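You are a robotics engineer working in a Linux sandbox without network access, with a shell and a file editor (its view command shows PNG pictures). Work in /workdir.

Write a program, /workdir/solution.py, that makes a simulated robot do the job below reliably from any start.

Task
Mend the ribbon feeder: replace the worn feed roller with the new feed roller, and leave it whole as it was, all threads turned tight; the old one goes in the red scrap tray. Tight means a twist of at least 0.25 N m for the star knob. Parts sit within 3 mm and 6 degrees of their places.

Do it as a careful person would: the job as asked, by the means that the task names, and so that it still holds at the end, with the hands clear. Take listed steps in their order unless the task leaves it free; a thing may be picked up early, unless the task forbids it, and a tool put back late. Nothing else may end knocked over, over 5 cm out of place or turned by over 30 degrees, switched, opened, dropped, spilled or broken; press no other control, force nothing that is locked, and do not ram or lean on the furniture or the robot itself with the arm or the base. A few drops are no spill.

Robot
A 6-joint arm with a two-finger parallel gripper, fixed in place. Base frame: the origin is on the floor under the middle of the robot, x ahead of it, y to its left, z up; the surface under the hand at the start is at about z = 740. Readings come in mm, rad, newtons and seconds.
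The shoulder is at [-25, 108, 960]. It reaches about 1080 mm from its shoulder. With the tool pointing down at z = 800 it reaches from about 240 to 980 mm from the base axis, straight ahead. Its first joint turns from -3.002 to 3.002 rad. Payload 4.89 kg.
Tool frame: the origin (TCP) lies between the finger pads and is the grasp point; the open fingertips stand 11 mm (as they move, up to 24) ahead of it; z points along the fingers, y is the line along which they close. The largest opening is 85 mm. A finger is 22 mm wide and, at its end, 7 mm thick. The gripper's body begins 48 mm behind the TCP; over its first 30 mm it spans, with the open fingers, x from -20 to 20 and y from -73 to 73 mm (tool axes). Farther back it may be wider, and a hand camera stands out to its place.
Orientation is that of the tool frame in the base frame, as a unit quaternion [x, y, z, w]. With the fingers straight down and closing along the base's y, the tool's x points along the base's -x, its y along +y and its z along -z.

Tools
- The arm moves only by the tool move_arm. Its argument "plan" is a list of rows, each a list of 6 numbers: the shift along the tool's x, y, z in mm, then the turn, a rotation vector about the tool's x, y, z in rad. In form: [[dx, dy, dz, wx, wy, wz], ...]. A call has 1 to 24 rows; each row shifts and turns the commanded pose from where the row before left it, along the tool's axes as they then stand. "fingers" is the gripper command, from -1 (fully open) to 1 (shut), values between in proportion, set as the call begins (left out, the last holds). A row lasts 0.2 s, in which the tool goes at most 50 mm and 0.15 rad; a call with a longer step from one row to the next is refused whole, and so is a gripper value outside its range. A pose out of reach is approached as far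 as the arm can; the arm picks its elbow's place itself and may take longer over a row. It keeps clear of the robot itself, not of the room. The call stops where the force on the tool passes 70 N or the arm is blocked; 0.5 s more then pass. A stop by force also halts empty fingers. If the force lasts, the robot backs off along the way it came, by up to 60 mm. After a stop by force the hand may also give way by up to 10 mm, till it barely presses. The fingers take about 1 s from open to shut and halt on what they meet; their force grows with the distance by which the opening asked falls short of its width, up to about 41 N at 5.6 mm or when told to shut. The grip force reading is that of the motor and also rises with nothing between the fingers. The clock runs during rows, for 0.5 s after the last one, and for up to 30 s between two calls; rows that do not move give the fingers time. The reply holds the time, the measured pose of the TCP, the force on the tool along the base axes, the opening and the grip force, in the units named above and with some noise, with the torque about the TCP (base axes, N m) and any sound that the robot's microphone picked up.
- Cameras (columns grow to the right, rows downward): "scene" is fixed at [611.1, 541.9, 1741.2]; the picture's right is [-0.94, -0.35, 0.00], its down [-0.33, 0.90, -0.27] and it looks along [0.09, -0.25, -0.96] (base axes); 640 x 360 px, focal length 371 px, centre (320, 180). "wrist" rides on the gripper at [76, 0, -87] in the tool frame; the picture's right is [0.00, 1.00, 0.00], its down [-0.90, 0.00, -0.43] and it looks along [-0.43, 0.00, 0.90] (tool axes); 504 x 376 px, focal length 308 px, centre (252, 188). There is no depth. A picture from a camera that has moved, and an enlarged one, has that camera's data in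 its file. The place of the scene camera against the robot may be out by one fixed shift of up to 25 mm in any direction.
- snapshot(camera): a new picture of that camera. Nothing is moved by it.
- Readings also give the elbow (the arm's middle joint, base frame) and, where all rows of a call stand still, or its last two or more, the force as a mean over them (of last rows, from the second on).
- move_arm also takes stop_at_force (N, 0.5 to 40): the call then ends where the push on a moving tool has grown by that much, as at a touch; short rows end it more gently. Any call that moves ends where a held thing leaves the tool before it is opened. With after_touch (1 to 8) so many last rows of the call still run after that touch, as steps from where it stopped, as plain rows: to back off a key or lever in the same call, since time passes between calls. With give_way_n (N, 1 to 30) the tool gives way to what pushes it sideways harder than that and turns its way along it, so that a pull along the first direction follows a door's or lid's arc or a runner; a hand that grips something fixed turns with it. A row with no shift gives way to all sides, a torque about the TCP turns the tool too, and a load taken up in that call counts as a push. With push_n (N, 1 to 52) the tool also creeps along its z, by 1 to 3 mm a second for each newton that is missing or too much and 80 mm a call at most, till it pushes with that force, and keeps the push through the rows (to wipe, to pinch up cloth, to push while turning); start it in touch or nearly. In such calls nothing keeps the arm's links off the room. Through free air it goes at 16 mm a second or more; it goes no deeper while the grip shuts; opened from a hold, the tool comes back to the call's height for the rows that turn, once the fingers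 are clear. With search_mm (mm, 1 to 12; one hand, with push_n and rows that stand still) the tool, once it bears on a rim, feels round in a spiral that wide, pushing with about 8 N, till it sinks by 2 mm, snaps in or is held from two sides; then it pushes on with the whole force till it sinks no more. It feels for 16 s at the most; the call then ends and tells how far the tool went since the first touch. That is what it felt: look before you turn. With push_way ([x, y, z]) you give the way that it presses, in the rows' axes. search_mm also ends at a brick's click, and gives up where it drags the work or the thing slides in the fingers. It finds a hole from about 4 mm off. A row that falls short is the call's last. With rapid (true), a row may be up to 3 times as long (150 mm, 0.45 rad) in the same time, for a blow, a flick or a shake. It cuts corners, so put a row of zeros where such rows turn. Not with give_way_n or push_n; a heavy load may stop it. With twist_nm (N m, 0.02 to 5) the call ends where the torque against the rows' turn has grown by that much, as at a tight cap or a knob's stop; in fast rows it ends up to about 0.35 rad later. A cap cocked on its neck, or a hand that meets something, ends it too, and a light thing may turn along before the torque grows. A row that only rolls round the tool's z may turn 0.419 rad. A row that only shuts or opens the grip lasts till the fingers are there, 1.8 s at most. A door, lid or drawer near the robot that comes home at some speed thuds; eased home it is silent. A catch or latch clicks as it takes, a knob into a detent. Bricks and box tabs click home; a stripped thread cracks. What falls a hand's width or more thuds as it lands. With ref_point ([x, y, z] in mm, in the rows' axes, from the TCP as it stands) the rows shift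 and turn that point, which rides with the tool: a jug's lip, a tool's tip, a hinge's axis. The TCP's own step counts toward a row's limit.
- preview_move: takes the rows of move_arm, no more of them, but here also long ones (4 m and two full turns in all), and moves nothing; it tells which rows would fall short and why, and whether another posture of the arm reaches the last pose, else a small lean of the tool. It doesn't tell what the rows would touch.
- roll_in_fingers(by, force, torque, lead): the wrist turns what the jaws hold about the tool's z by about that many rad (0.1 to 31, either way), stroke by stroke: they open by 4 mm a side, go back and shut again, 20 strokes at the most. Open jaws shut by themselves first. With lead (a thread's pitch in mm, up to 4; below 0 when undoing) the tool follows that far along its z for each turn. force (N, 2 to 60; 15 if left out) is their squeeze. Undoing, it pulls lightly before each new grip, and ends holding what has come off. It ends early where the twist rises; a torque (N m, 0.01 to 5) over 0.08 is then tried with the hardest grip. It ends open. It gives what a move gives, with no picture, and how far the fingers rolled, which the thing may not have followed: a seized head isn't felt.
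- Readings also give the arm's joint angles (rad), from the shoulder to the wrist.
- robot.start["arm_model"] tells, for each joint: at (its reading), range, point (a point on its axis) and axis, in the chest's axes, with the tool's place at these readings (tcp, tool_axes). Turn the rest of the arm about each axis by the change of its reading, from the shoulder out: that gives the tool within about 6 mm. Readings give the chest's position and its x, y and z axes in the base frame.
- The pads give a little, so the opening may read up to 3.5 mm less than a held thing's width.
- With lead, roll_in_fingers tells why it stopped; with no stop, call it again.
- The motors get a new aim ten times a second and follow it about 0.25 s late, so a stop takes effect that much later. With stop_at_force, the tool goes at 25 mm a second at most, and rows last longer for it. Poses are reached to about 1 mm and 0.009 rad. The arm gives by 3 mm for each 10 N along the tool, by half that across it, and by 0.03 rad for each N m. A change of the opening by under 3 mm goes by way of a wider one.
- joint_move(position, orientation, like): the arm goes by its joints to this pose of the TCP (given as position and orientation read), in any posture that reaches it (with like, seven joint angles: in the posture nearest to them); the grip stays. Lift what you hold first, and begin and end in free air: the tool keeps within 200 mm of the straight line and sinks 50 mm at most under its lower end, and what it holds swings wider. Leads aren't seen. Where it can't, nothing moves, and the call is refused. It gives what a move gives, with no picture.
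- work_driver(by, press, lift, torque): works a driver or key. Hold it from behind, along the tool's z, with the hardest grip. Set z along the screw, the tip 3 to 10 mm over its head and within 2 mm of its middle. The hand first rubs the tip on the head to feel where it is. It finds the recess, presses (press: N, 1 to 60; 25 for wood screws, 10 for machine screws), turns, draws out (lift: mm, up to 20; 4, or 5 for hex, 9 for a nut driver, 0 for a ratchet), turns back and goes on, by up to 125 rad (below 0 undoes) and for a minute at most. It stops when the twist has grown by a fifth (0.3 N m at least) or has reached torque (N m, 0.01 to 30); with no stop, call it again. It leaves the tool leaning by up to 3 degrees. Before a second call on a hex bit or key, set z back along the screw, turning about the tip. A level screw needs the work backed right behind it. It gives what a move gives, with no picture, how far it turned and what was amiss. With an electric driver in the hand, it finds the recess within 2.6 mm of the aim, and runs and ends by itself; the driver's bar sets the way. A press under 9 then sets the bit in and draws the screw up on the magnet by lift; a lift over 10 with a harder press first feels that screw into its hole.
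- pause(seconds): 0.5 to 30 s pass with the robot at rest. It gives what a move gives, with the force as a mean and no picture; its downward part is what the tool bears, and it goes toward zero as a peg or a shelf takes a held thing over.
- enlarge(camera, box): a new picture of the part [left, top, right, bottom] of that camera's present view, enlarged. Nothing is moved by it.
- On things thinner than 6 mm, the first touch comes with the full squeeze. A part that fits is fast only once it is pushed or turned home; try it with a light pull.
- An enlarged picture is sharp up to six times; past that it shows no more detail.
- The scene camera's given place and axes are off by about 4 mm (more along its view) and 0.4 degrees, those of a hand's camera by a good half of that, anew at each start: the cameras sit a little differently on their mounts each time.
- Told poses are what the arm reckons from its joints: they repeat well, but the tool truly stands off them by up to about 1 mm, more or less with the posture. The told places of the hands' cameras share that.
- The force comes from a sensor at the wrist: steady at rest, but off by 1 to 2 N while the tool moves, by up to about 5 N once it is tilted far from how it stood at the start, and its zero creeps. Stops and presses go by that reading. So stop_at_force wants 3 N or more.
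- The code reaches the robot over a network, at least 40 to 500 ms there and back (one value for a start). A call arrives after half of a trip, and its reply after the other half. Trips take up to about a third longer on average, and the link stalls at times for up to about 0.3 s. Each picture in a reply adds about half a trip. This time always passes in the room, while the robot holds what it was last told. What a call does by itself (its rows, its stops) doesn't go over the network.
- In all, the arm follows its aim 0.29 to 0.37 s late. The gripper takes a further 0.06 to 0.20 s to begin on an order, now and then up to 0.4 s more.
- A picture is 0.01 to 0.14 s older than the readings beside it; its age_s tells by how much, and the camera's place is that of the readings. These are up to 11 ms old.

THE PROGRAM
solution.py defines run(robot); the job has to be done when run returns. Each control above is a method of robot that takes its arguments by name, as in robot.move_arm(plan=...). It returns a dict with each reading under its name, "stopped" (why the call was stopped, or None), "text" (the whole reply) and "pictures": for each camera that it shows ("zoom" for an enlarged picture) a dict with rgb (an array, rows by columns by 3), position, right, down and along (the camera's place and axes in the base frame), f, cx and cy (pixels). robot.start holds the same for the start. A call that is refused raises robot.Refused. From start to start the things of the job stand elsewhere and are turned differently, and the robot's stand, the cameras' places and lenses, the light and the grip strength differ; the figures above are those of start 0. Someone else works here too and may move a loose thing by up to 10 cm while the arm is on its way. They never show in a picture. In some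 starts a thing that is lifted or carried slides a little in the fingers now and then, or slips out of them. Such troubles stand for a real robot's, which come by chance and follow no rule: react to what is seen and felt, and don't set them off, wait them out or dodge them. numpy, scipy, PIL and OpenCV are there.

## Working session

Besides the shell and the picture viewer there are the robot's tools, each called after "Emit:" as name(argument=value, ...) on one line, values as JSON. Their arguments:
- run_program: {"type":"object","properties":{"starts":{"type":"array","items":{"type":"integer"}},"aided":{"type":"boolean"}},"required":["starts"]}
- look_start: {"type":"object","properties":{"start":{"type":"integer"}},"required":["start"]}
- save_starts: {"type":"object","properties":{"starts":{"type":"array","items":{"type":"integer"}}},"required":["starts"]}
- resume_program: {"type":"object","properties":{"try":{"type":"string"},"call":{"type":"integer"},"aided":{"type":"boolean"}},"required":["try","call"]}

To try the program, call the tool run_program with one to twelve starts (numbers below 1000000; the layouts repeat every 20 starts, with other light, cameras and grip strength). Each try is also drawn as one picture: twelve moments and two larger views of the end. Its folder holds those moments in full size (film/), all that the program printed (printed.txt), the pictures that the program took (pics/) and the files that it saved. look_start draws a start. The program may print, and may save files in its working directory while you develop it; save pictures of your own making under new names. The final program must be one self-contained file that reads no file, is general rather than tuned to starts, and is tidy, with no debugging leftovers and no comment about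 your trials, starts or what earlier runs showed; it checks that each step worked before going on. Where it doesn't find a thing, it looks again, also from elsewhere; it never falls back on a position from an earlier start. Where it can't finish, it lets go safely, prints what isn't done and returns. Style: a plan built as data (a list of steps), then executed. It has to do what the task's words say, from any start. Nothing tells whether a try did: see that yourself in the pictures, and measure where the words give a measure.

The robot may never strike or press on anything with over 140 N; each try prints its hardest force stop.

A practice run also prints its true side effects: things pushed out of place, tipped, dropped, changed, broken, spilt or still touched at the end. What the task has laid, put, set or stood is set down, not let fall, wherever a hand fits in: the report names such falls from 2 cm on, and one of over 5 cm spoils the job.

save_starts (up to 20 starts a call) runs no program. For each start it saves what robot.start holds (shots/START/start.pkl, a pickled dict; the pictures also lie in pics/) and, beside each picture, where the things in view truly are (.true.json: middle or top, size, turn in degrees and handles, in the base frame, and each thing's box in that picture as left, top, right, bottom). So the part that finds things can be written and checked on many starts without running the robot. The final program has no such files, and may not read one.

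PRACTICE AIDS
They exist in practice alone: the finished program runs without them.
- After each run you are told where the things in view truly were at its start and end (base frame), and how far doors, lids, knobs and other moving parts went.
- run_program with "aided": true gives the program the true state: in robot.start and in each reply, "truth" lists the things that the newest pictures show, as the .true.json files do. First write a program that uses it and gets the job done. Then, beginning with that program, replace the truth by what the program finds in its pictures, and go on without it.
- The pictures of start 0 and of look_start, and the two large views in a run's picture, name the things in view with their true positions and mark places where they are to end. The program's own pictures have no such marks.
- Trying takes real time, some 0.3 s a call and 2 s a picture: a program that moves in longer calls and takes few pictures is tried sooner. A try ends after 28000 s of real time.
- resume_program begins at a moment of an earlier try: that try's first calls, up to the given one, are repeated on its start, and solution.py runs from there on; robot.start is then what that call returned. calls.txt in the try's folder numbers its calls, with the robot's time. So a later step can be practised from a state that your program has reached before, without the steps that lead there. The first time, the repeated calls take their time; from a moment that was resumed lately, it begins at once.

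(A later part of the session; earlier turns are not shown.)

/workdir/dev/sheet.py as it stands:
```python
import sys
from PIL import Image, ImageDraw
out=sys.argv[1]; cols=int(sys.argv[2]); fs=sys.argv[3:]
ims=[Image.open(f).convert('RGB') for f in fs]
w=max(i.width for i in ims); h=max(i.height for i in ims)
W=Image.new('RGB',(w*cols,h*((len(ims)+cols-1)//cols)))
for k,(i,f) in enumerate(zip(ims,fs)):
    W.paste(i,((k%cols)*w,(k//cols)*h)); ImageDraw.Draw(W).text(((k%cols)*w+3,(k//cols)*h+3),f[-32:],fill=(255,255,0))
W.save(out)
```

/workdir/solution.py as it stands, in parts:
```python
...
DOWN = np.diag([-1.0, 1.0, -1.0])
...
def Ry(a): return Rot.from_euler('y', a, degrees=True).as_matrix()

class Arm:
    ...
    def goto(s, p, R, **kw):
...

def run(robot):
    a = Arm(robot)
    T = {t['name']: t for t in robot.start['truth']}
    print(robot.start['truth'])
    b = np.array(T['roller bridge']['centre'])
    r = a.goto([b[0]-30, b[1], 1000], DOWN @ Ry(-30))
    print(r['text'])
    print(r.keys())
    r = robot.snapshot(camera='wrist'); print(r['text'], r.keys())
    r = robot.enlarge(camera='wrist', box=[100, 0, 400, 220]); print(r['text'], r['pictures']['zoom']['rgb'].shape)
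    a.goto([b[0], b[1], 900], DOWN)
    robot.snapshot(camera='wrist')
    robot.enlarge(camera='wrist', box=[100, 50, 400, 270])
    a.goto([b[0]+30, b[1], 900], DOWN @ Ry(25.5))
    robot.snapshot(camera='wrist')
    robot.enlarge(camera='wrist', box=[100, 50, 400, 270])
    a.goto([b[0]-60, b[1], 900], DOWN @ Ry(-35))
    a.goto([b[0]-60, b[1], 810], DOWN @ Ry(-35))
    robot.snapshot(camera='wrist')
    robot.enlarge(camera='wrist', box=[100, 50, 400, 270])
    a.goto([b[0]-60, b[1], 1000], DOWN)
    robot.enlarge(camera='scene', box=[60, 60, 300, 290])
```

View /tmp/s.png

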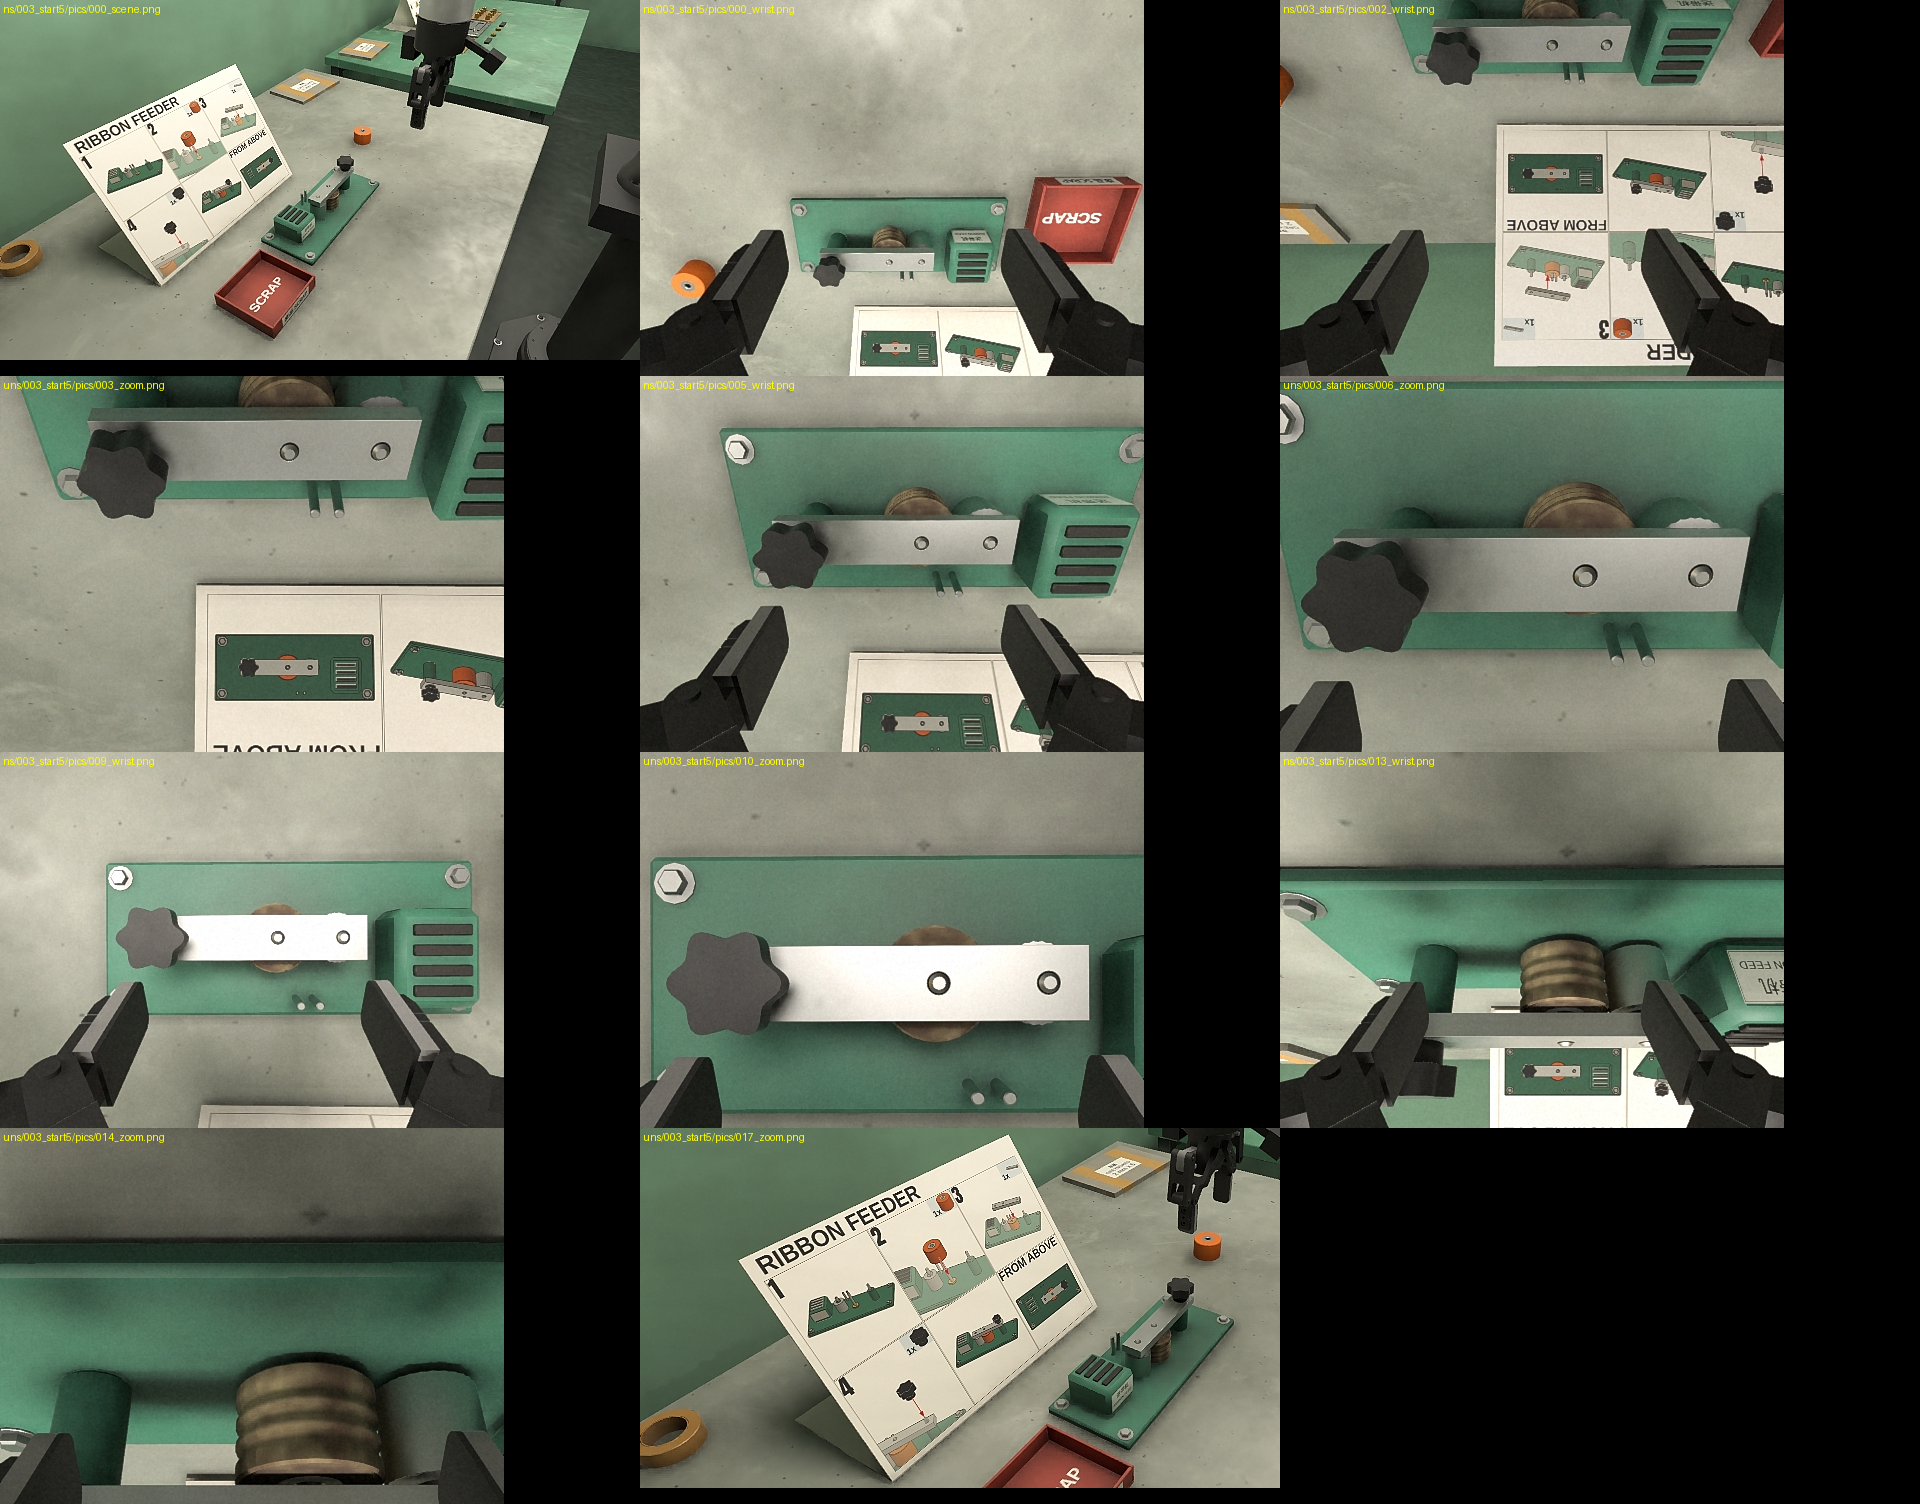

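```bash
cd /workdir; python3 - <<'EOF'
src=open('solution.py').read()
i=src.index('def run(robot)')
open('dev/head0.py','w').write(src[:i])
open('solution.py','w').write(src[:i]+'''
def proj(c, P):
    d = np.array(P) - c['position']; z = d @ c['along']
    return np.array([c['cx'] + c['f'] * (d @ c['right']) / z, c['cy'] + c['f'] * (d @ c['down']) / z])
def run(robot):
    a = Arm(robot)
    a.goto([680, 533, 1050], DOWN @ Ry(-35))
    r = robot.snapshot(camera='wrist'); c = r['pictures']['wrist']
    a.goto([740, 533, 1090], DOWN @ Ry(-30))
    r = robot.snapshot(camera='wrist'); c = r['pictures']['wrist']
    for P in [(950,670,920),(950,533,920),(950,395,920),(870,670,800),(870,533,800),(870,395,800)]:
        a.goto([P[0]-130, P[1], P[2]+120], DOWN @ Ry(-30))
        r = robot.snapshot(camera='wrist'); c = r['pictures']['wrist']
        u,v = proj(c,P); print(u,v)
        robot.enlarge(camera='wrist', box=[int(u-110), int(max(0,v-95)), int(u+110), int(max(0,v-95)+165)])
''')
EOF
```

```text
(no output)
```

Emit:
run_program(starts=[5], aided=true)

```text
start 5: the program ran to its end; ended at 17 s after 22 calls; force stops 0; side effects: none; picture: runs/004_start5/film.png
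truly, at the start (base frame, mm): new feed roller middle [750.0, 77.0, 757.0], turned -85.0 degrees; roller bridge middle [680.0, 370.0, 800.0], turned -90.0 degrees; star knob middle [680.0, 310.0, 819.0], turned -90.0 degrees; worn feed roller middle [680.0, 387.0, 773.0], turned -90.0 degrees; red scrap tray top [650.0, 655.0, 744.0], turned -90.0 degrees; scrap tray middle [650.0, 655.0, 755.0], turned -90.0 degrees
truly, at the end (base frame, mm): new feed roller middle [750.0, 77.0, 757.0], turned -85.0 degrees; roller bridge middle [680.0, 370.0, 800.0], turned -90.0 degrees; star knob middle [680.0, 310.0, 819.0], turned -90.0 degrees; worn feed roller middle [680.0, 387.0, 773.0], turned -90.0 degrees; red scrap tray top [650.0, 655.0, 744.0], turned -90.0 degrees; leaflet middle [923.0, 533.0, 873.0], turned -91.0 degrees; scrap tray middle [650.0, 655.0, 755.0], turned -90.0 degrees
goto [ 680  533 1050] [679.6, 532.9, 1050.0] None []
goto [ 740  533 1090] [739.9, 532.7, 1089.8] None []
goto [ 820  670 1040] [792.7, 626.5, 1054.7] None []
293.54642981000825 196.23678549402504
goto [ 820  533 1040] [821.1, 533.1, 1040.5] None []
251.3997130627275 192.83833078044836
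goto [ 820  395 1040] [819.4, 395.1, 1040.8] None []
253.3283597315279 194.6025341584876
goto [740 670 920] [738.8, 668.8, 918.1] None []
253.8750808837103 196.47549448436405
goto [740 533 920] [740.5, 533.2, 921.3] None []
252.2313716964012 193.2509550513445
goto [740 395 920] [739.9, 395.5, 920.5] None []
252.16926282469845 194.89230240201894
```

```bash
cd /workdir; d=$(ls -d runs/* | tail -1); python3 -c "
from PIL import Image; import glob
fs=sorted(glob.glob('$d/pics/*zoom.png'))
W=Image.new('RGB',(504*3,376*2))
for k,f in enumerate(fs): W.paste(Image.open(f).rotate(180),((k%3)*504,(k//3)*376))
W.save('/tmp/s.png')"
```

```text
(no output)
```

View /tmp/s.png

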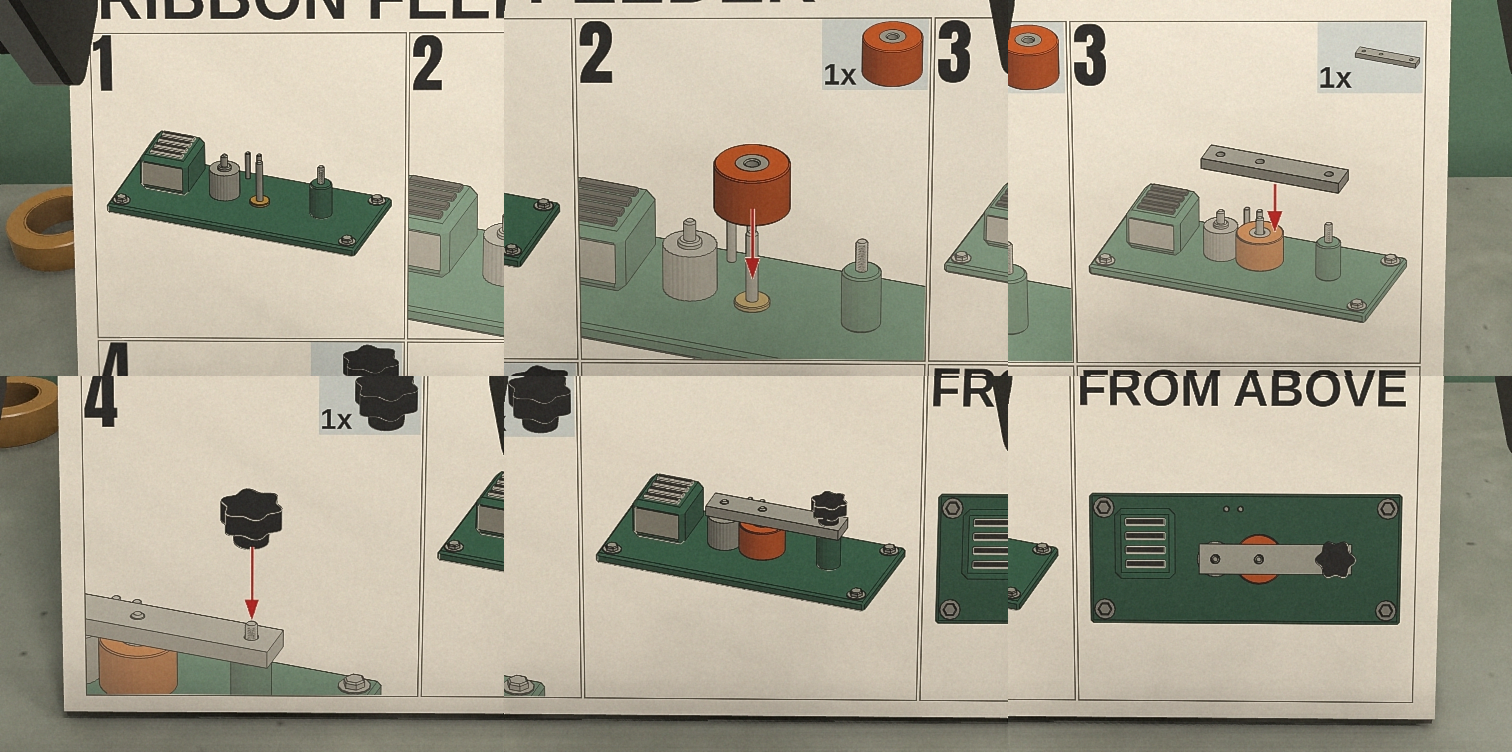

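```bash
cd /workdir; cat > dev/head1.py <<'EOF'
import numpy as np, pickle
from scipy.spatial.transform import Rotation as Rot
np.set_printoptions(precision=2, suppress=True, linewidth=200)
DOWN = np.diag([-1.0, 1.0, -1.0])
def Rz(a): return Rot.from_euler('z', a, degrees=True).as_matrix()
def Ry(a): return Rot.from_euler('y', a, degrees=True).as_matrix()
def proj(c, P):
    d = np.array(P) - c['position']; z = d @ c['along']
    return np.array([c['cx'] + c['f'] * (d @ c['right']) / z, c['cy'] + c['f'] * (d @ c['down']) / z])
def grip(w): return float(np.clip(1 - 2 * w / 85, -1, 1))
class Arm:
    def __init__(s, robot):
        s.r = robot; s.last = robot.start
    def pose(s):
        return np.array(s.last['position'], float), Rot.from_quat(s.last['orientation']).as_matrix()
    def show(s, tag):
        r = s.last; p, R = s.pose()
        e = Rot.from_matrix(R @ DOWN).as_euler('zyx', degrees=True)
        print(tag, 't', r['t'], 'p', r['position'], 'e', e, 'F', r['ft_force'], 'T', r['ft_torque'], 'w', r['grip_width'], r['finger_force'], 'stop', r['stopped'], [(k, r[k]) for k in r if k not in ('stopped', 'text', 't', 'position', 'orientation', 'ft_force', 'ft_torque', 'grip_width', 'finger_force', 'joint angles', 'elbow', "joints allow a turn about the tool's z of", 'chest position', 'chest axes', 'truth', 'pictures')])
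    def call(s, name, **kw):
        s.last = getattr(s.r, name)(**kw); s.show(name); return s.last
    def goto(s, p, R, step=45, **kw):
        p0, R0 = s.pose()
        d = np.array(p, float) - p0
        w = Rot.from_matrix(R0.T @ R).as_rotvec()
        n = int(max(1, np.ceil(np.linalg.norm(d) / step), np.ceil(np.linalg.norm(w) / 0.14)))
        rows = []; Rc = R0
        for i in range(n):
            rows.append(list(Rc.T @ d / n) + list(w / n)); Rc = Rc @ Rot.from_rotvec(w / n).as_matrix()
        if not kw.get('stop_at_force'): rows += [[0]*6]*2
        for i in range(0, len(rows), 24):
            s.last = s.r.move_arm(plan=[[float(v) for v in r] for r in rows[i:i+24]], **kw)
        s.show('goto %s' % np.round(p,1))
        return s.last
    def fingers(s, w):
        return s.call('move_arm', plan=[[0]*6]*2, fingers=grip(w))
    def zoom(s, P, half):
        r = s.r.snapshot(camera='wrist'); c = r['pictures']['wrist']
        u, v = proj(c, P); u = np.clip(u, half, 504-half); v = np.clip(v, half*.746, 376-half*.746)
        return s.r.enlarge(camera='wrist', box=[int(u-half), int(v-half*.746), int(u+half), int(v+half*.746)])
EOF
cat dev/head1.py > solution.py; cat >> solution.py <<'EOF'
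def run(robot):
    a = Arm(robot)
    T = {t['name']: t for t in robot.start['truth']}
    k = np.array(T['star knob']['centre'])
    R = Rz(90) @ DOWN
    a.goto(k + [0, 0, 100], R)
    a.call('pause', seconds=1)
    a.call('pause', seconds=1)
    a.call('move_arm', plan=[[0]*6])
    a.call('move_arm', plan=[[0]*6])
    for d in ([0.3,0,0],[0.3,0,0],[0.3,0,0],[0,0.3,0],[0,0.3,0],[0,0.3,0],[10,0,0],[-10,0,0],[0,10,0],[0,-10,0], [0,0,10],[0,0,-10]):
        print(d); a.call('move_arm', plan=[d+[0,0,0]]+[[0]*6]*2)
    for i in range(4): a.goto(k + [0, 0, 100], R)
    for w in (70, 60, 50, 40, 30, 20, 0, 60):
        a.call('move_arm', plan=[[0]*6], fingers=grip(w))
    a.goto(k + [0, 0, 17], R)
    a.goto(k + [0, 0, 17], R)
    a.zoom(k, 100)
    a.fingers(0)
    a.zoom(k, 100)
    r = a.call('roll_in_fingers', by=-12, force=30, lead=-1.25, torque=1.0); print(r['text'])
    a.zoom(k, 100)
    print(r['truth'])
EOF
```

```text
(no output)
```

Emit:
run_program(starts=[5], aided=true)

```text
start 5: the program ran to its end; ended at 109 s after 39 calls; force stops 0; side effects: none; picture: runs/005_start5/film.png
truly, at the start (base frame, mm): new feed roller middle [750.0, 77.0, 757.0], turned -85.0 degrees; roller bridge middle [680.0, 370.0, 800.0], turned -90.0 degrees; star knob middle [680.0, 310.0, 819.0], turned -90.0 degrees; worn feed roller middle [680.0, 387.0, 773.0], turned -90.0 degrees; red scrap tray top [650.0, 655.0, 744.0], turned -90.0 degrees; scrap tray middle [650.0, 655.0, 755.0], turned -90.0 degrees
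truly, at the end (base frame, mm): new feed roller middle [750.0, 77.0, 757.0], turned -85.0 degrees; roller bridge middle [680.0, 370.0, 800.0], turned -90.0 degrees; star knob middle [680.0, 310.0, 821.0], turned -123.0 degrees; worn feed roller middle [680.0, 387.0, 773.0], turned -90.0 degrees; red scrap tray top [650.0, 655.0, 744.0], turned -90.0 degrees; leaflet middle [923.0, 533.0, 873.0], turned -91.0 degrees; scrap tray middle [650.0, 655.0, 755.0], turned -90.0 degrees
6, 0.01] w 20.5 0.0 stop None [('mean force', [0.21, -0.49, -0.04])]
move_arm t 38.3 p [679.6, 310.6, 919.6] e [89.84  0.   -0.  ] F [0.3, -0.6, 0.0] T [0.08, 0.04, 0.0] w 0.0 26.4 stop None [('mean force', [0.24, -0.39, 0.0])]
move_arm t 40.0 p [679.6, 310.6, 919.6] e [89.84  0.   -0.  ] F [0.3, -0.3, 0.1] T [0.03, 0.05, 0.01] w 60.5 0.1 stop None [('mean force', [0.33, -0.34, 0.03])]
goto [680. 310. 836.] t 41.5 p [680.3, 309.8, 835.3] e [89.84  0.   -0.  ] F [0.1, 0.2, 0.5] T [-0.02, 0.02, 0.01] w 60.5 0.1 stop None [('mean force', [0.55, -0.1, -0.14])]
goto [680. 310. 836.] t 42.8 p [680.2, 309.7, 836.5] e [90.4  0.  -0. ] F [-0.2, 0.1, 0.5] T [-0.01, -0.04, 0.0] w 60.5 0.0 stop None [('mean force', [0.2, 0.11, 0.15])]
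move_arm t 44.8 p [679.9, 309.7, 836.6] e [90.4   0.08  0.08] F [-1.0, -0.5, 0.2] T [0.16, 0.15, 0.0] w 33.6 35.4 stop None [('mean force', [-0.83, -0.22, 0.38])]
roll_in_fingers t 108.8 p [679.5, 309.2, 840.2] e [57.39 -0.36  0.06] F [0.3, 0.3, -0.6] T [-0.05, 0.04, 0.01] w 49.2 0.0 stop None [('mean force', [0.17, 0.18, -0.45]), ('fingers rolled', -12.008), ('strokes', 5)]
t: 108.8
position: [679.5, 309.2, 840.2]
orientation: [-0.48, 0.877, -0.001, 0.003]
ft_force: [0.3, 0.3, -0.6]
mean force: [0.17, 0.18, -0.45]
ft_torque: [-0.05, 0.04, 0.01]
grip_width: 49.2
finger_force: 0.0
joint angles: [0.269, 0.637, 0.0, 1.529, 2.175, 1.573, -0.733]
elbow: [302.0, 74.1, 1302.1]
chest position: [0.0, -0.1, 960.0]
chest axes: [[1.0, 0.0, 0.0], [0.0, 1.0, 0.0], [0.0, 0.0, 1.0]]
fingers rolled: -12.008
strokes: 5
[{'name': 'new feed roller', 'centre': [750.0, 77.0, 757.0], 'size': [50.0, 49.0, 34.0], 'yaw': -85.0, 'tilt': 0, 'foot_top_z': [740.0, 774.0]}, {'name': 'roller bridge', 'centre': [680.0, 370.0, 800.0], 'size': [152.0, 30.0, 12.0], 'yaw': -90.0, 'tilt': 0, 'foot_top_z': [794.0, 806.0]}, {'name': 'star knob', 'centre': [680.0, 310.0, 821.0], 'size': [39.0, 34.0, 26.0], 'yaw': -123.0, 'tilt': 0, 'foot_top_z': [808.0, 834.0]}, {'name': 'worn feed roller', 'centre': [680.0, 387.0, 773.0], 'size': [50.0, 49.0, 34.0], 'yaw': -90.0, 'tilt': 0, 'foot_top_z': [756.0, 790.0]}, {'name': 'red scrap tray', 'top': [650.0, 655.0, 744.0], 'size': [116.0, 116.0], 'yaw': -90.0}, {'name': 'leaflet', 'centre': [923.0, 533.0, 873.0], 'size': [420.0, 193.0, 265.0], 'yaw': -91.0, 'tilt': 0, 'foot_top_z': [740.0, 1005.0]}, {'name': 'scrap tray', 'centre': [650.0, 655.0, 755.0], 'size': [130.0, 130.0, 30.0], 'yaw': -90.0, 'tilt': 0, 'foot_top_z': [740.0, 770.0]}]
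```

```bash
cd /workdir; cut -c1-150 runs/005_start5/printed.txt | head -42; python3 dev/sheet.py /tmp/s.png 3 runs/005_start5/pics/0[1-9]*.png
```

```text
goto [680. 310. 919.] t 3.5 p [680.2, 310.5, 919.6] e [90.  0. -0.] F [0.0, -0.4, -0.1] T [0.07, 0.0, 0.02] w 85.1 0.1 stop None [('mean force', [0.35
pause t 5.1 p [680.1, 310.5, 919.5] e [89.84  0.   -0.  ] F [-0.2, -0.2, -0.4] T [0.03, -0.02, 0.0] w 85.1 0.0 stop None [('mean force', [0.1, -0.15, 
pause t 6.7 p [680.1, 310.5, 919.6] e [89.84  0.   -0.  ] F [0.0, 0.0, -0.3] T [0.0, 0.0, 0.0] w 85.1 0.1 stop None [('mean force', [0.12, -0.16, -0.3
move_arm t 7.6 p [680.1, 310.5, 919.6] e [89.84  0.   -0.  ] F [0.0, -0.1, -0.4] T [0.02, 0.0, 0.0] w 85.1 0.0 stop None [('mean force', [0.2, -0.09, 
move_arm t 8.5 p [680.1, 310.5, 919.6] e [89.84  0.   -0.  ] F [0.3, -0.1, -0.4] T [0.01, 0.04, 0.01] w 85.1 0.0 stop None [('mean force', [0.19, -0.0
[0.3, 0, 0]
move_arm t 9.8 p [680.1, 310.5, 919.6] e [89.84  0.   -0.  ] F [0.0, 0.0, -0.3] T [0.0, 0.01, 0.01] w 85.1 0.0 stop None [('mean force', [0.1, -0.01, 
[0.3, 0, 0]
move_arm t 11.2 p [679.9, 308.9, 919.3] e [89.84  0.   -0.  ] F [0.2, 0.0, -0.1] T [0.01, 0.03, 0.0] w 85.1 0.0 stop None [('mean force', [0.15, -0.15
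[0.3, 0, 0]
move_arm t 12.5 p [679.9, 309.0, 919.3] e [89.84  0.   -0.  ] F [0.2, -0.5, 0.2] T [0.07, 0.04, 0.0] w 85.1 0.2 stop None [('mean force', [0.19, -0.12
[0, 0.3, 0]
move_arm t 13.8 p [679.9, 308.9, 919.3] e [89.84  0.   -0.  ] F [0.2, -0.3, 0.0] T [0.04, 0.03, 0.01] w 85.1 0.1 stop None [('mean force', [0.29, -0.2
[0, 0.3, 0]
move_arm t 15.1 p [679.9, 308.9, 919.3] e [89.84  0.   -0.  ] F [0.2, -0.3, -0.3] T [0.05, 0.03, 0.01] w 85.1 0.1 stop None [('mean force', [0.23, -0.
[0, 0.3, 0]
move_arm t 16.4 p [679.9, 309.0, 919.3] e [89.84  0.   -0.  ] F [0.3, -0.4, -0.2] T [0.05, 0.03, 0.01] w 85.1 0.0 stop None [('mean force', [0.3, -0.3
[10, 0, 0]
move_arm t 17.8 p [679.3, 299.4, 919.4] e [89.84  0.   -0.  ] F [0.2, 0.2, -0.1] T [-0.01, 0.03, 0.01] w 85.1 0.0 stop None [('mean force', [0.19, 0.0
[-10, 0, 0]
move_arm t 19.1 p [678.7, 309.1, 919.6] e [89.84  0.   -0.  ] F [0.0, -0.9, -0.3] T [0.13, 0.0, 0.02] w 85.1 0.0 stop None [('mean force', [0.11, -0.4
[0, 10, 0]
move_arm t 20.4 p [668.9, 309.5, 919.1] e [89.84  0.   -0.  ] F [0.5, -0.6, 0.2] T [0.1, 0.07, 0.0] w 85.1 0.0 stop None [('mean force', [0.29, -0.56,
[0, -10, 0]
move_arm t 21.7 p [678.9, 308.8, 919.4] e [89.84  0.   -0.  ] F [0.1, -0.6, -0.6] T [0.08, 0.01, 0.01] w 85.1 0.0 stop None [('mean force', [0.27, -0.
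[0, 0, 10]
move_arm t 23.0 p [678.6, 308.9, 909.1] e [89.84  0.   -0.  ] F [0.0, -0.4, 0.2] T [0.06, 0.01, 0.02] w 85.1 0.0 stop None [('mean force', [0.19, -0.4
[0, 0, -10]
move_arm t 24.3 p [678.9, 308.9, 919.5] e [89.84  0.   -0.  ] F [0.1, -0.5, -0.4] T [0.07, 0.02, 0.0] w 85.1 0.0 stop None [('mean force', [0.31, -0.3
goto [680. 310. 919.] t 25.6 p [679.9, 309.4, 918.3] e [89.84  0.   -0.  ] F [0.2, -0.5, -0.2] T [0.08, 0.02, 0.01] w 85.1 0.0 stop None [('mean force
goto [680. 310. 919.] t 26.9 p [680.3, 310.9, 919.5] e [90.4  0.  -0. ] F [0.5, -0.3, -0.4] T [0.05, 0.07, 0.0] w 85.1 0.0 stop None [('mean force', [
goto [680. 310. 919.] t 28.2 p [680.1, 309.5, 918.8] e [89.84  0.   -0.  ] F [0.1, -0.2, -0.2] T [0.03, 0.01, 0.0] w 85.1 0.0 stop None [('mean force'
goto [680. 310. 919.] t 29.5 p [679.6, 310.6, 919.6] e [89.84  0.   -0.  ] F [0.1, -0.3, 0.0] T [0.04, 0.02, 0.0] w 85.1 0.1 stop None [('mean force',
move_arm t 30.9 p [679.6, 310.6, 919.6] e [89.84  0.   -0.  ] F [0.4, -0.8, 0.0] T [0.12, 0.05, 0.01] w 70.4 0.1 stop None [('mean force', [0.19, -0.4
move_arm t 32.0 p [679.6, 310.6, 919.6] e [89.84  0.   -0.  ] F [0.2, -0.5, -0.3] T [0.09, 0.02, 0.01] w 60.5 0.0 stop None [('mean force', [0.3, -0.5
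move_arm t 33.5 p [679.6, 310.6, 919.6] e [89.84  0.   -0.  ] F [0.1, -0.7, -0.2] T [0.1, 0.01, 0.0] w 50.4 0.0 stop None [('mean force', [0.23, -0.5,
move_arm t 34.6 p [679.6, 310.6, 919.6] e [89.84  0.   -0.  ] F [0.3, -0.6, -0.1] T [0.08, 0.04, 0.0] w 40.5 0.0 stop None [('mean force', [0.23, -0.7
move_arm t 35.9 p [679.6, 310.6, 919.6] e [89.84  0.   -0.  ] F [0.0, -0.5, -0.2] T [0.08, 0.01, 0.01] w 30.4 0.1 stop None [('mean force', [0.18, -0.
move_arm t 37.0 p [679.6, 310.6, 919.6] e [89.84  0.   -0.  ] F [0.4, -0.6, -0.1] T [0.09, 0.06, 0.01] w 20.5 0.0 stop None [('mean force', [0.21, -0.
move_arm t 38.3 p [679.6, 310.6, 919.6] e [89.84  0.   -0.  ] F [0.3, -0.6, 0.0] T [0.08, 0.04, 0.0] w 0.0 26.4 stop None [('mean force', [0.24, -0.39
move_arm t 40.0 p [679.6, 310.6, 919.6] e [89.84  0.   -0.  ] F [0.3, -0.3, 0.1] T [0.03, 0.05, 0.01] w 60.5 0.1 stop None [('mean force', [0.33, -0.3
goto [680. 310. 836.] t 41.5 p [680.3, 309.8, 835.3] e [89.84  0.   -0.  ] F [0.1, 0.2, 0.5] T [-0.02, 0.02, 0.01] w 60.5 0.1 stop None [('mean force'
```

View /tmp/s.png

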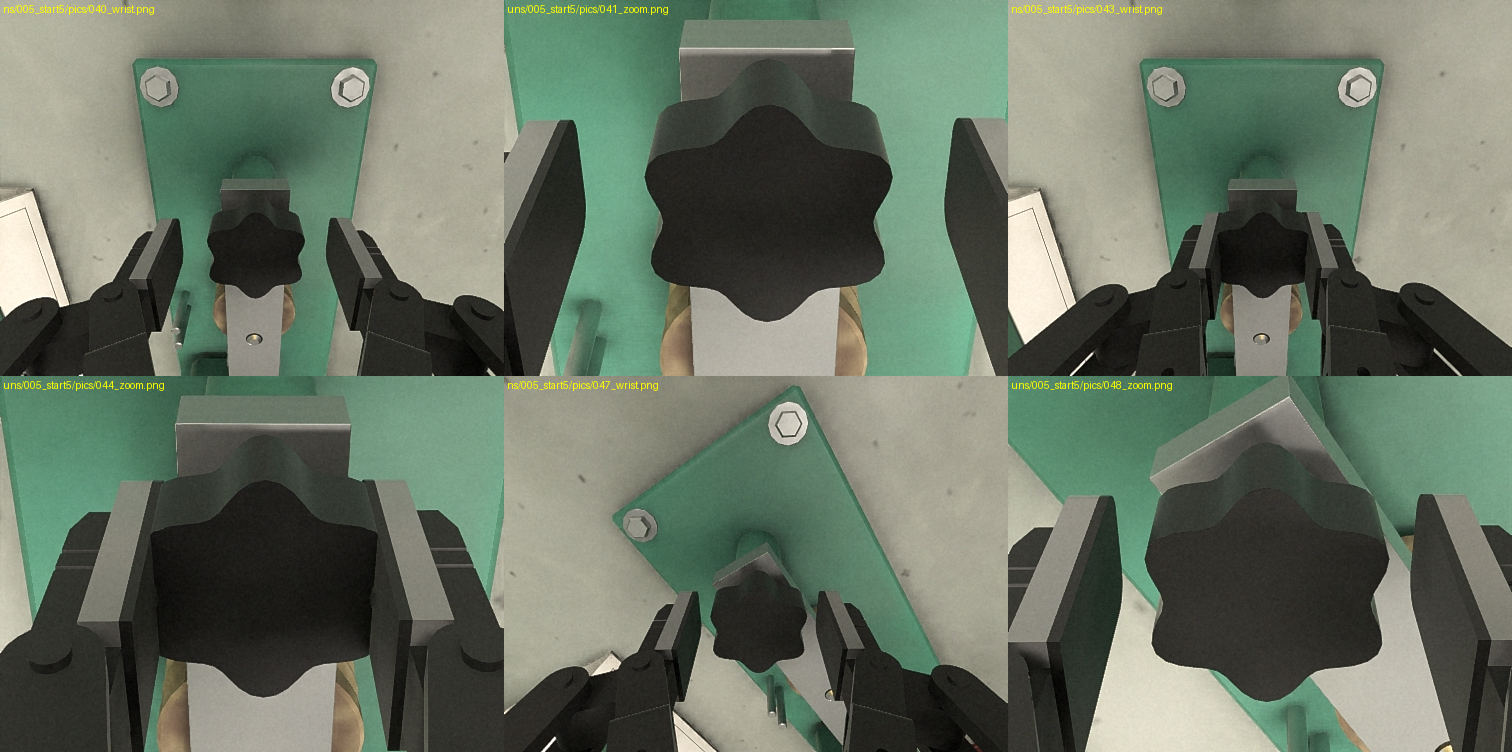

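```bash
cd /workdir; cat dev/head1.py > solution.py; cat >> solution.py <<'EOF'
def tr(r, *names):
    for t in r['truth']:
        if t['name'] in names: print('   ', t['name'], t.get('centre'), t['yaw'], t.get('tilt'))
def run(robot):
    a = Arm(robot)
    k = np.array([680, 310, 819.])
    a.call('pause', seconds=0.5)
    for i in range(4):
        r = a.call('roll_in_fingers', by=-12, force=30, lead=-1.25); print(r['text'][-200:])
        r = a.zoom(k, 100); tr(r, 'star knob')
        if a.last['grip_width'] < 40: break
    p, R = a.pose()
    a.goto(p + [0, 0, 25], R)
    r = a.zoom(k + [0,0,10], 130); tr(r, 'star knob')
EOF
```

```text
(no output)
```

Emit:
resume_program(try="runs/005_start5", call=37, aided=true)

```text
start 5: the program ran to its end; ended at 261 s after 13 calls; force stops 0; side effects: rf knob is still touched; picture: runs/006_start5/film.png
truly, at the start (base frame, mm): new feed roller middle [750.0, 77.0, 757.0], turned -85.0 degrees; roller bridge middle [680.0, 370.0, 800.0], turned -90.0 degrees; star knob middle [680.0, 310.0, 819.0], turned -90.0 degrees; worn feed roller middle [680.0, 387.0, 773.0], turned -90.0 degrees; red scrap tray top [650.0, 655.0, 744.0], turned -90.0 degrees; scrap tray middle [650.0, 655.0, 755.0], turned -90.0 degrees
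truly, at the end (base frame, mm): new feed roller middle [750.0, 77.0, 757.0], turned -85.0 degrees; roller bridge middle [680.0, 370.0, 800.0], turned -90.0 degrees; star knob middle [680.0, 310.0, 857.0], turned -17.0 degrees; worn feed roller middle [680.0, 387.0, 773.0], turned -90.0 degrees; red scrap tray top [650.0, 655.0, 744.0], turned -90.0 degrees; leaflet middle [923.0, 533.0, 873.0], turned -91.0 degrees; scrap tray middle [650.0, 655.0, 755.0], turned -90.0 degrees
pause t 109.9 p [679.4, 309.4, 840.5] e [57.39 -0.36  0.06] F [0.2, 0.4, -0.5] T [-0.05, 0.03, 0.01] w 49.2 0.0 stop None [('mean force', [0.2, 0.32, -0.43])]
roll_in_fingers t 178.6 p [680.2, 310.1, 843.2] e [25.3  -0.91  0.67] F [0.2, -0.2, -0.2] T [0.04, 0.03, 0.01] w 49.7 0.1 stop None [('mean force', [0.18, -0.24, -0.08]), ('fingers rolled', -12.008), ('strokes', 6)]
32, 0.0, 1.534, 2.183, 1.564, -0.175]
elbow: [299.9, 73.0, 1303.2]
chest position: [0.0, -0.1, 960.0]
chest axes: [[1.0, 0.0, 0.0], [0.0, 1.0, 0.0], [0.0, 0.0, 1.0]]
fingers rolled: -12.008
strokes: 6
    star knob [680.0, 310.0, 824.0] -155.0 0
roll_in_fingers t 249.0 p [679.6, 309.7, 846.1] e [-7.45 -0.85  0.75] F [0.1, -0.3, -0.2] T [0.06, 0.01, 0.0] w 50.4 0.1 stop None [('mean force', [0.21, -0.26, -0.28]), ('fingers rolled', -12.008), ('strokes', 6)]
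627, 0.0, 1.534, 2.178, 1.562, 0.396]
elbow: [299.0, 71.9, 1304.1]
chest position: [0.0, -0.1, 960.0]
chest axes: [[1.0, 0.0, 0.0], [0.0, 1.0, 0.0], [0.0, 0.0, 1.0]]
fingers rolled: -12.008
strokes: 6
    star knob [680.0, 310.0, 826.0] 173.0 0
roll_in_fingers t 258.8 p [679.6, 309.4, 852.0] e [162.76  -0.69   0.71] F [0.4, -0.2, -1.1] T [0.04, 0.05, -0.01] w 33.6 35.6 stop it has come off its thread and is still held [('fingers rolled', -2.967), ('strokes', 2)]
71.0, 1306.2]
chest position: [0.0, -0.1, 960.0]
chest axes: [[1.0, 0.0, 0.0], [0.0, 1.0, 0.0], [0.0, 0.0, 1.0]]
fingers rolled: -2.967
strokes: 2
stopped: it has come off its thread and is still held
    star knob [680.0, 310.0, 832.0] -17.0 2
goto [679.6 309.4 877. ] t 260.4 p [679.9, 309.3, 877.0] e [162.76  -0.69   0.71] F [0.5, -0.7, -0.7] T [0.12, 0.07, -0.01] w 33.6 35.6 stop None [('mean force', [0.35, -0.63, -0.64])]
    star knob [680.0, 310.0, 857.0] -17.0 2
```

```bash
cd /workdir; d=$(ls -d runs/* | tail -1); python3 dev/sheet.py /tmp/s.png 3 $(ls $d/pics/*zoom.png | tail -6)
```

```text
(no output)
```

View /tmp/s.png

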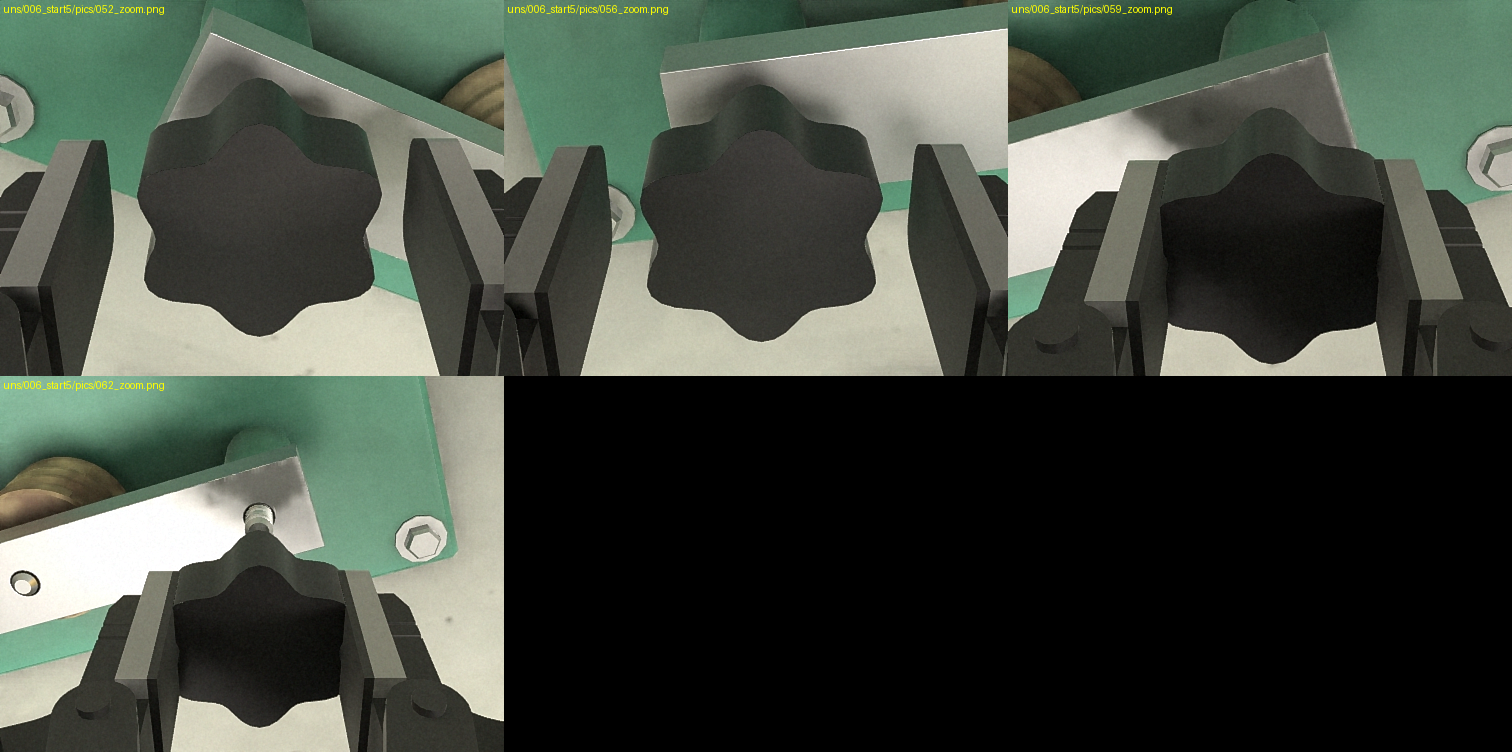

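```bash
cd /workdir; cat dev/head1.py > solution.py; cat >> solution.py <<'EOF'
def tr(r, *names):
    for t in r['truth']:
        if t['name'] in names: print('   ', t['name'], t.get('centre'), t['yaw'], t.get('tilt'))
def run(robot):
    a = Arm(robot)
    a.call('pause', seconds=0.5)
    p, R = a.pose()
    R = DOWN
    a.goto([680, 310, 900], Rz(90) @ DOWN)
    a.goto([560, 250, 900], DOWN)
    for ax in range(3):
        out = []
        for i in range(14):
            d = [0]*6; d[ax] = 0.25
            r = robot.move_arm(plan=[d]); out.append(r['position'])
        for i in range(8):
            d = [0]*6; d[ax] = -0.25
            r = robot.move_arm(plan=[d]); out.append(r['position'])
        print(np.array(out).T)
    out = []
    for i in range(12):
        r = robot.move_arm(plan=[[0,0,0,0.002,0,0]]); out.append(r['position'] + [1000*v for v in r['orientation']])
    print(np.array(out).T)
    r = robot.move_arm(plan=[[0,0,0,-0.024,0,0]]); a.last = r; a.show('')
    p, R = a.pose()
    a.goto([560, 250, 775], R)
    a.goto([560, 250, 760], R, stop_at_force=4)
    a.call('pause', seconds=0.5)
    a.fingers(60)
    p, R = a.pose()
    a.goto([560, 250, 850], R)
    r = a.zoom([560, 250, 766], 100); tr(r, 'star knob')
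    R = Rz(90) @ DOWN
    a.goto([680, 370, 900], R)
    r = a.zoom([680, 350, 806], 130)
    a.goto([680, 370, 819], R)
    a.fingers(0)
    r = a.zoom([680, 360, 806], 160)
    a.goto([680, 370, 825], R, step=2)
    a.goto([680, 370, 860], R, step=5)
    r = a.zoom([680, 340, 830], 160); tr(r, 'roller bridge')
    a.goto([560, 420, 860], R)
    a.goto([560, 420, 772], R)
    a.goto([560, 420, 760], R, stop_at_force=4)
    a.call('pause', seconds=0.5)
    a.fingers(60)
    a.goto([560, 420, 880], R)
    r = a.zoom([560, 420, 752], 160); tr(r, 'roller bridge')
    a.goto([680, 387, 880], R)
    r = a.zoom([680, 387, 790], 130)
    a.fingers(66)
    a.goto([680, 387, 785], R)
    r = a.zoom([680, 387, 790], 180)
    a.fingers(0)
    a.goto([680, 387, 795], R, step=2)
    a.goto([680, 387, 860], R, step=5)
    r = a.zoom([680, 387, 840], 180); tr(r, 'worn feed roller')
    a.goto([650, 655, 860], R)
    a.goto([650, 655, 780], R)
    a.goto([650, 655, 760], R, stop_at_force=4)
    a.fingers(66)
    a.goto([650, 655, 880], R)
    r = a.zoom([650, 655, 760], 130); tr(r, 'worn feed roller')
    a.fingers(85)
    a.goto([680, 370, 880], DOWN)
    r = a.zoom([680, 370, 790], 130)
    a.goto([630, 370, 830], DOWN @ Ry(-25))
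    r = a.zoom([680, 370, 790], 170)
    r = a.zoom([680, 310, 800], 60)
    r = a.zoom([680, 387, 790], 60)
    r = a.zoom([680, 430, 790], 60)
    a.goto([680, 370, 900], DOWN)
EOF
```

```text
(no output)
```

Emit:
resume_program(try="runs/006_start5", call=50, aided=true)

```text
start 5: the program ran to its end; ended at 403 s after 141 calls; force stops 0; side effects: none; picture: runs/007_start5/film.png
truly, at the start (base frame, mm): new feed roller middle [750.0, 77.0, 757.0], turned -85.0 degrees; roller bridge middle [680.0, 370.0, 800.0], turned -90.0 degrees; star knob middle [680.0, 310.0, 819.0], turned -90.0 degrees; worn feed roller middle [680.0, 387.0, 773.0], turned -90.0 degrees; red scrap tray top [650.0, 655.0, 744.0], turned -90.0 degrees; scrap tray middle [650.0, 655.0, 755.0], turned -90.0 degrees
truly, at the end (base frame, mm): new feed roller middle [750.0, 77.0, 757.0], turned -85.0 degrees; roller bridge middle [560.0, 421.0, 746.0], turned -90.0 degrees; star knob middle [561.0, 250.0, 753.0], turned 180.0 degrees; worn feed roller middle [651.0, 654.0, 761.0], turned -90.0 degrees; red scrap tray top [650.0, 655.0, 744.0], turned -90.0 degrees; leaflet middle [923.0, 533.0, 873.0], turned -91.0 degrees; scrap tray middle [650.0, 655.0, 755.0], turned -90.0 degrees
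0.0, 0.2] T [0.01, -0.01, 0.0] w 66.5 0.2 stop None [('mean force', [0.26, 0.0, -0.2])]
move_arm t 377.5 p [679.6, 387.4, 785.5] e [90.    0.24  0.24] F [-0.1, 0.4, -0.2] T [-0.01, 0.02, 0.01] w 48.8 34.9 stop None [('mean force', [0.21, 0.15, 0.05])]
goto [680 387 795] t 379.6 p [680.4, 387.2, 794.7] e [90.   -0.08 -0.08] F [0.1, 0.2, -0.9] T [0.05, 0.07, 0.0] w 48.8 35.2 stop None [('mean force', [0.03, 0.22, -1.24])]
goto [680 387 860] t 383.5 p [680.2, 387.2, 860.6] e [90.   -0.08 -0.08] F [0.3, -0.1, -1.3] T [0.03, 0.03, -0.02] w 48.8 35.1 stop None [('mean force', [0.24, -0.26, -1.25])]
    worn feed roller [680.0, 386.0, 848.0] -90.0 0
goto [650 655 860] t 386.2 p [650.3, 654.9, 859.8] e [90.    0.08  0.24] F [0.1, -0.5, -0.3] T [0.08, 0.0, 0.0] w 48.8 35.3 stop None [('mean force', [0.08, 0.02, -0.47])]
goto [650 655 780] t 387.7 p [650.4, 654.6, 780.2] e [90.   -0.24 -0.24] F [0.0, 0.0, -0.8] T [0.01, 0.01, 0.0] w 48.8 35.4 stop None [('mean force', [0.39, 0.09, -1.33])]
goto [650 655 760] t 389.1 p [650.6, 655.0, 773.3] e [90.   -0.08 -0.08] F [0.4, 0.1, 0.4] T [0.0, 0.03, 0.0] w 48.8 35.7 stop stopped in row 1: the force on the tool changed by as much as was asked; the commanded pose now lies on the row's line, as far along as the tool got [('stopped in row 1', "the force on the tool changed by as much as was asked; the commanded pose now lies on the row's line, as far along as the tool got")]
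move_arm t 390.6 p [650.6, 655.0, 773.3] e [90.   -0.08 -0.08] F [0.0, -0.3, 0.3] T [0.07, 0.0, 0.01] w 66.0 0.0 stop None [('mean force', [0.05, -0.23, 0.28])]
goto [650 655 880] t 392.3 p [650.0, 654.4, 880.4] e [90.   -0.08 -0.08] F [0.2, -0.1, -0.1] T [0.03, 0.03, 0.0] w 66.0 0.1 stop None [('mean force', [-0.04, -0.26, 0.14])]
    worn feed roller [651.0, 654.0, 761.0] -90.0 0
move_arm t 394.1 p [650.0, 654.4, 880.2] e [90.   -0.08 -0.08] F [-0.1, 0.2, -0.3] T [-0.02, -0.01, -0.01] w 85.1 0.1 stop None [('mean force', [0.08, 0.1, -0.32])]
goto [680 370 880] t 397.6 p [679.4, 370.3, 879.4] e [0.11 0.   0.34] F [0.6, -0.1, -0.4] T [0.03, 0.09, 0.0] w 85.1 0.0 stop None [('mean force', [0.24, -0.38, -0.17])]
goto [630 370 830] t 399.9 p [630.1, 369.6, 830.3] e [ -0.25 -24.82  -0.05] F [2.4, 0.9, -0.3] T [-0.13, 0.29, -0.05] w 85.1 0.0 stop None [('mean force', [1.96, 0.68, 0.03])]
goto [680 370 900] t 403.1 p [680.0, 370.5, 899.9] e [-0.   -0.23 -0.11] F [-0.1, -0.8, -0.4] T [0.12, -0.03, 0.0] w 85.1 0.0 stop None [('mean force', [-0.12, -0.59, -0.33])]
```

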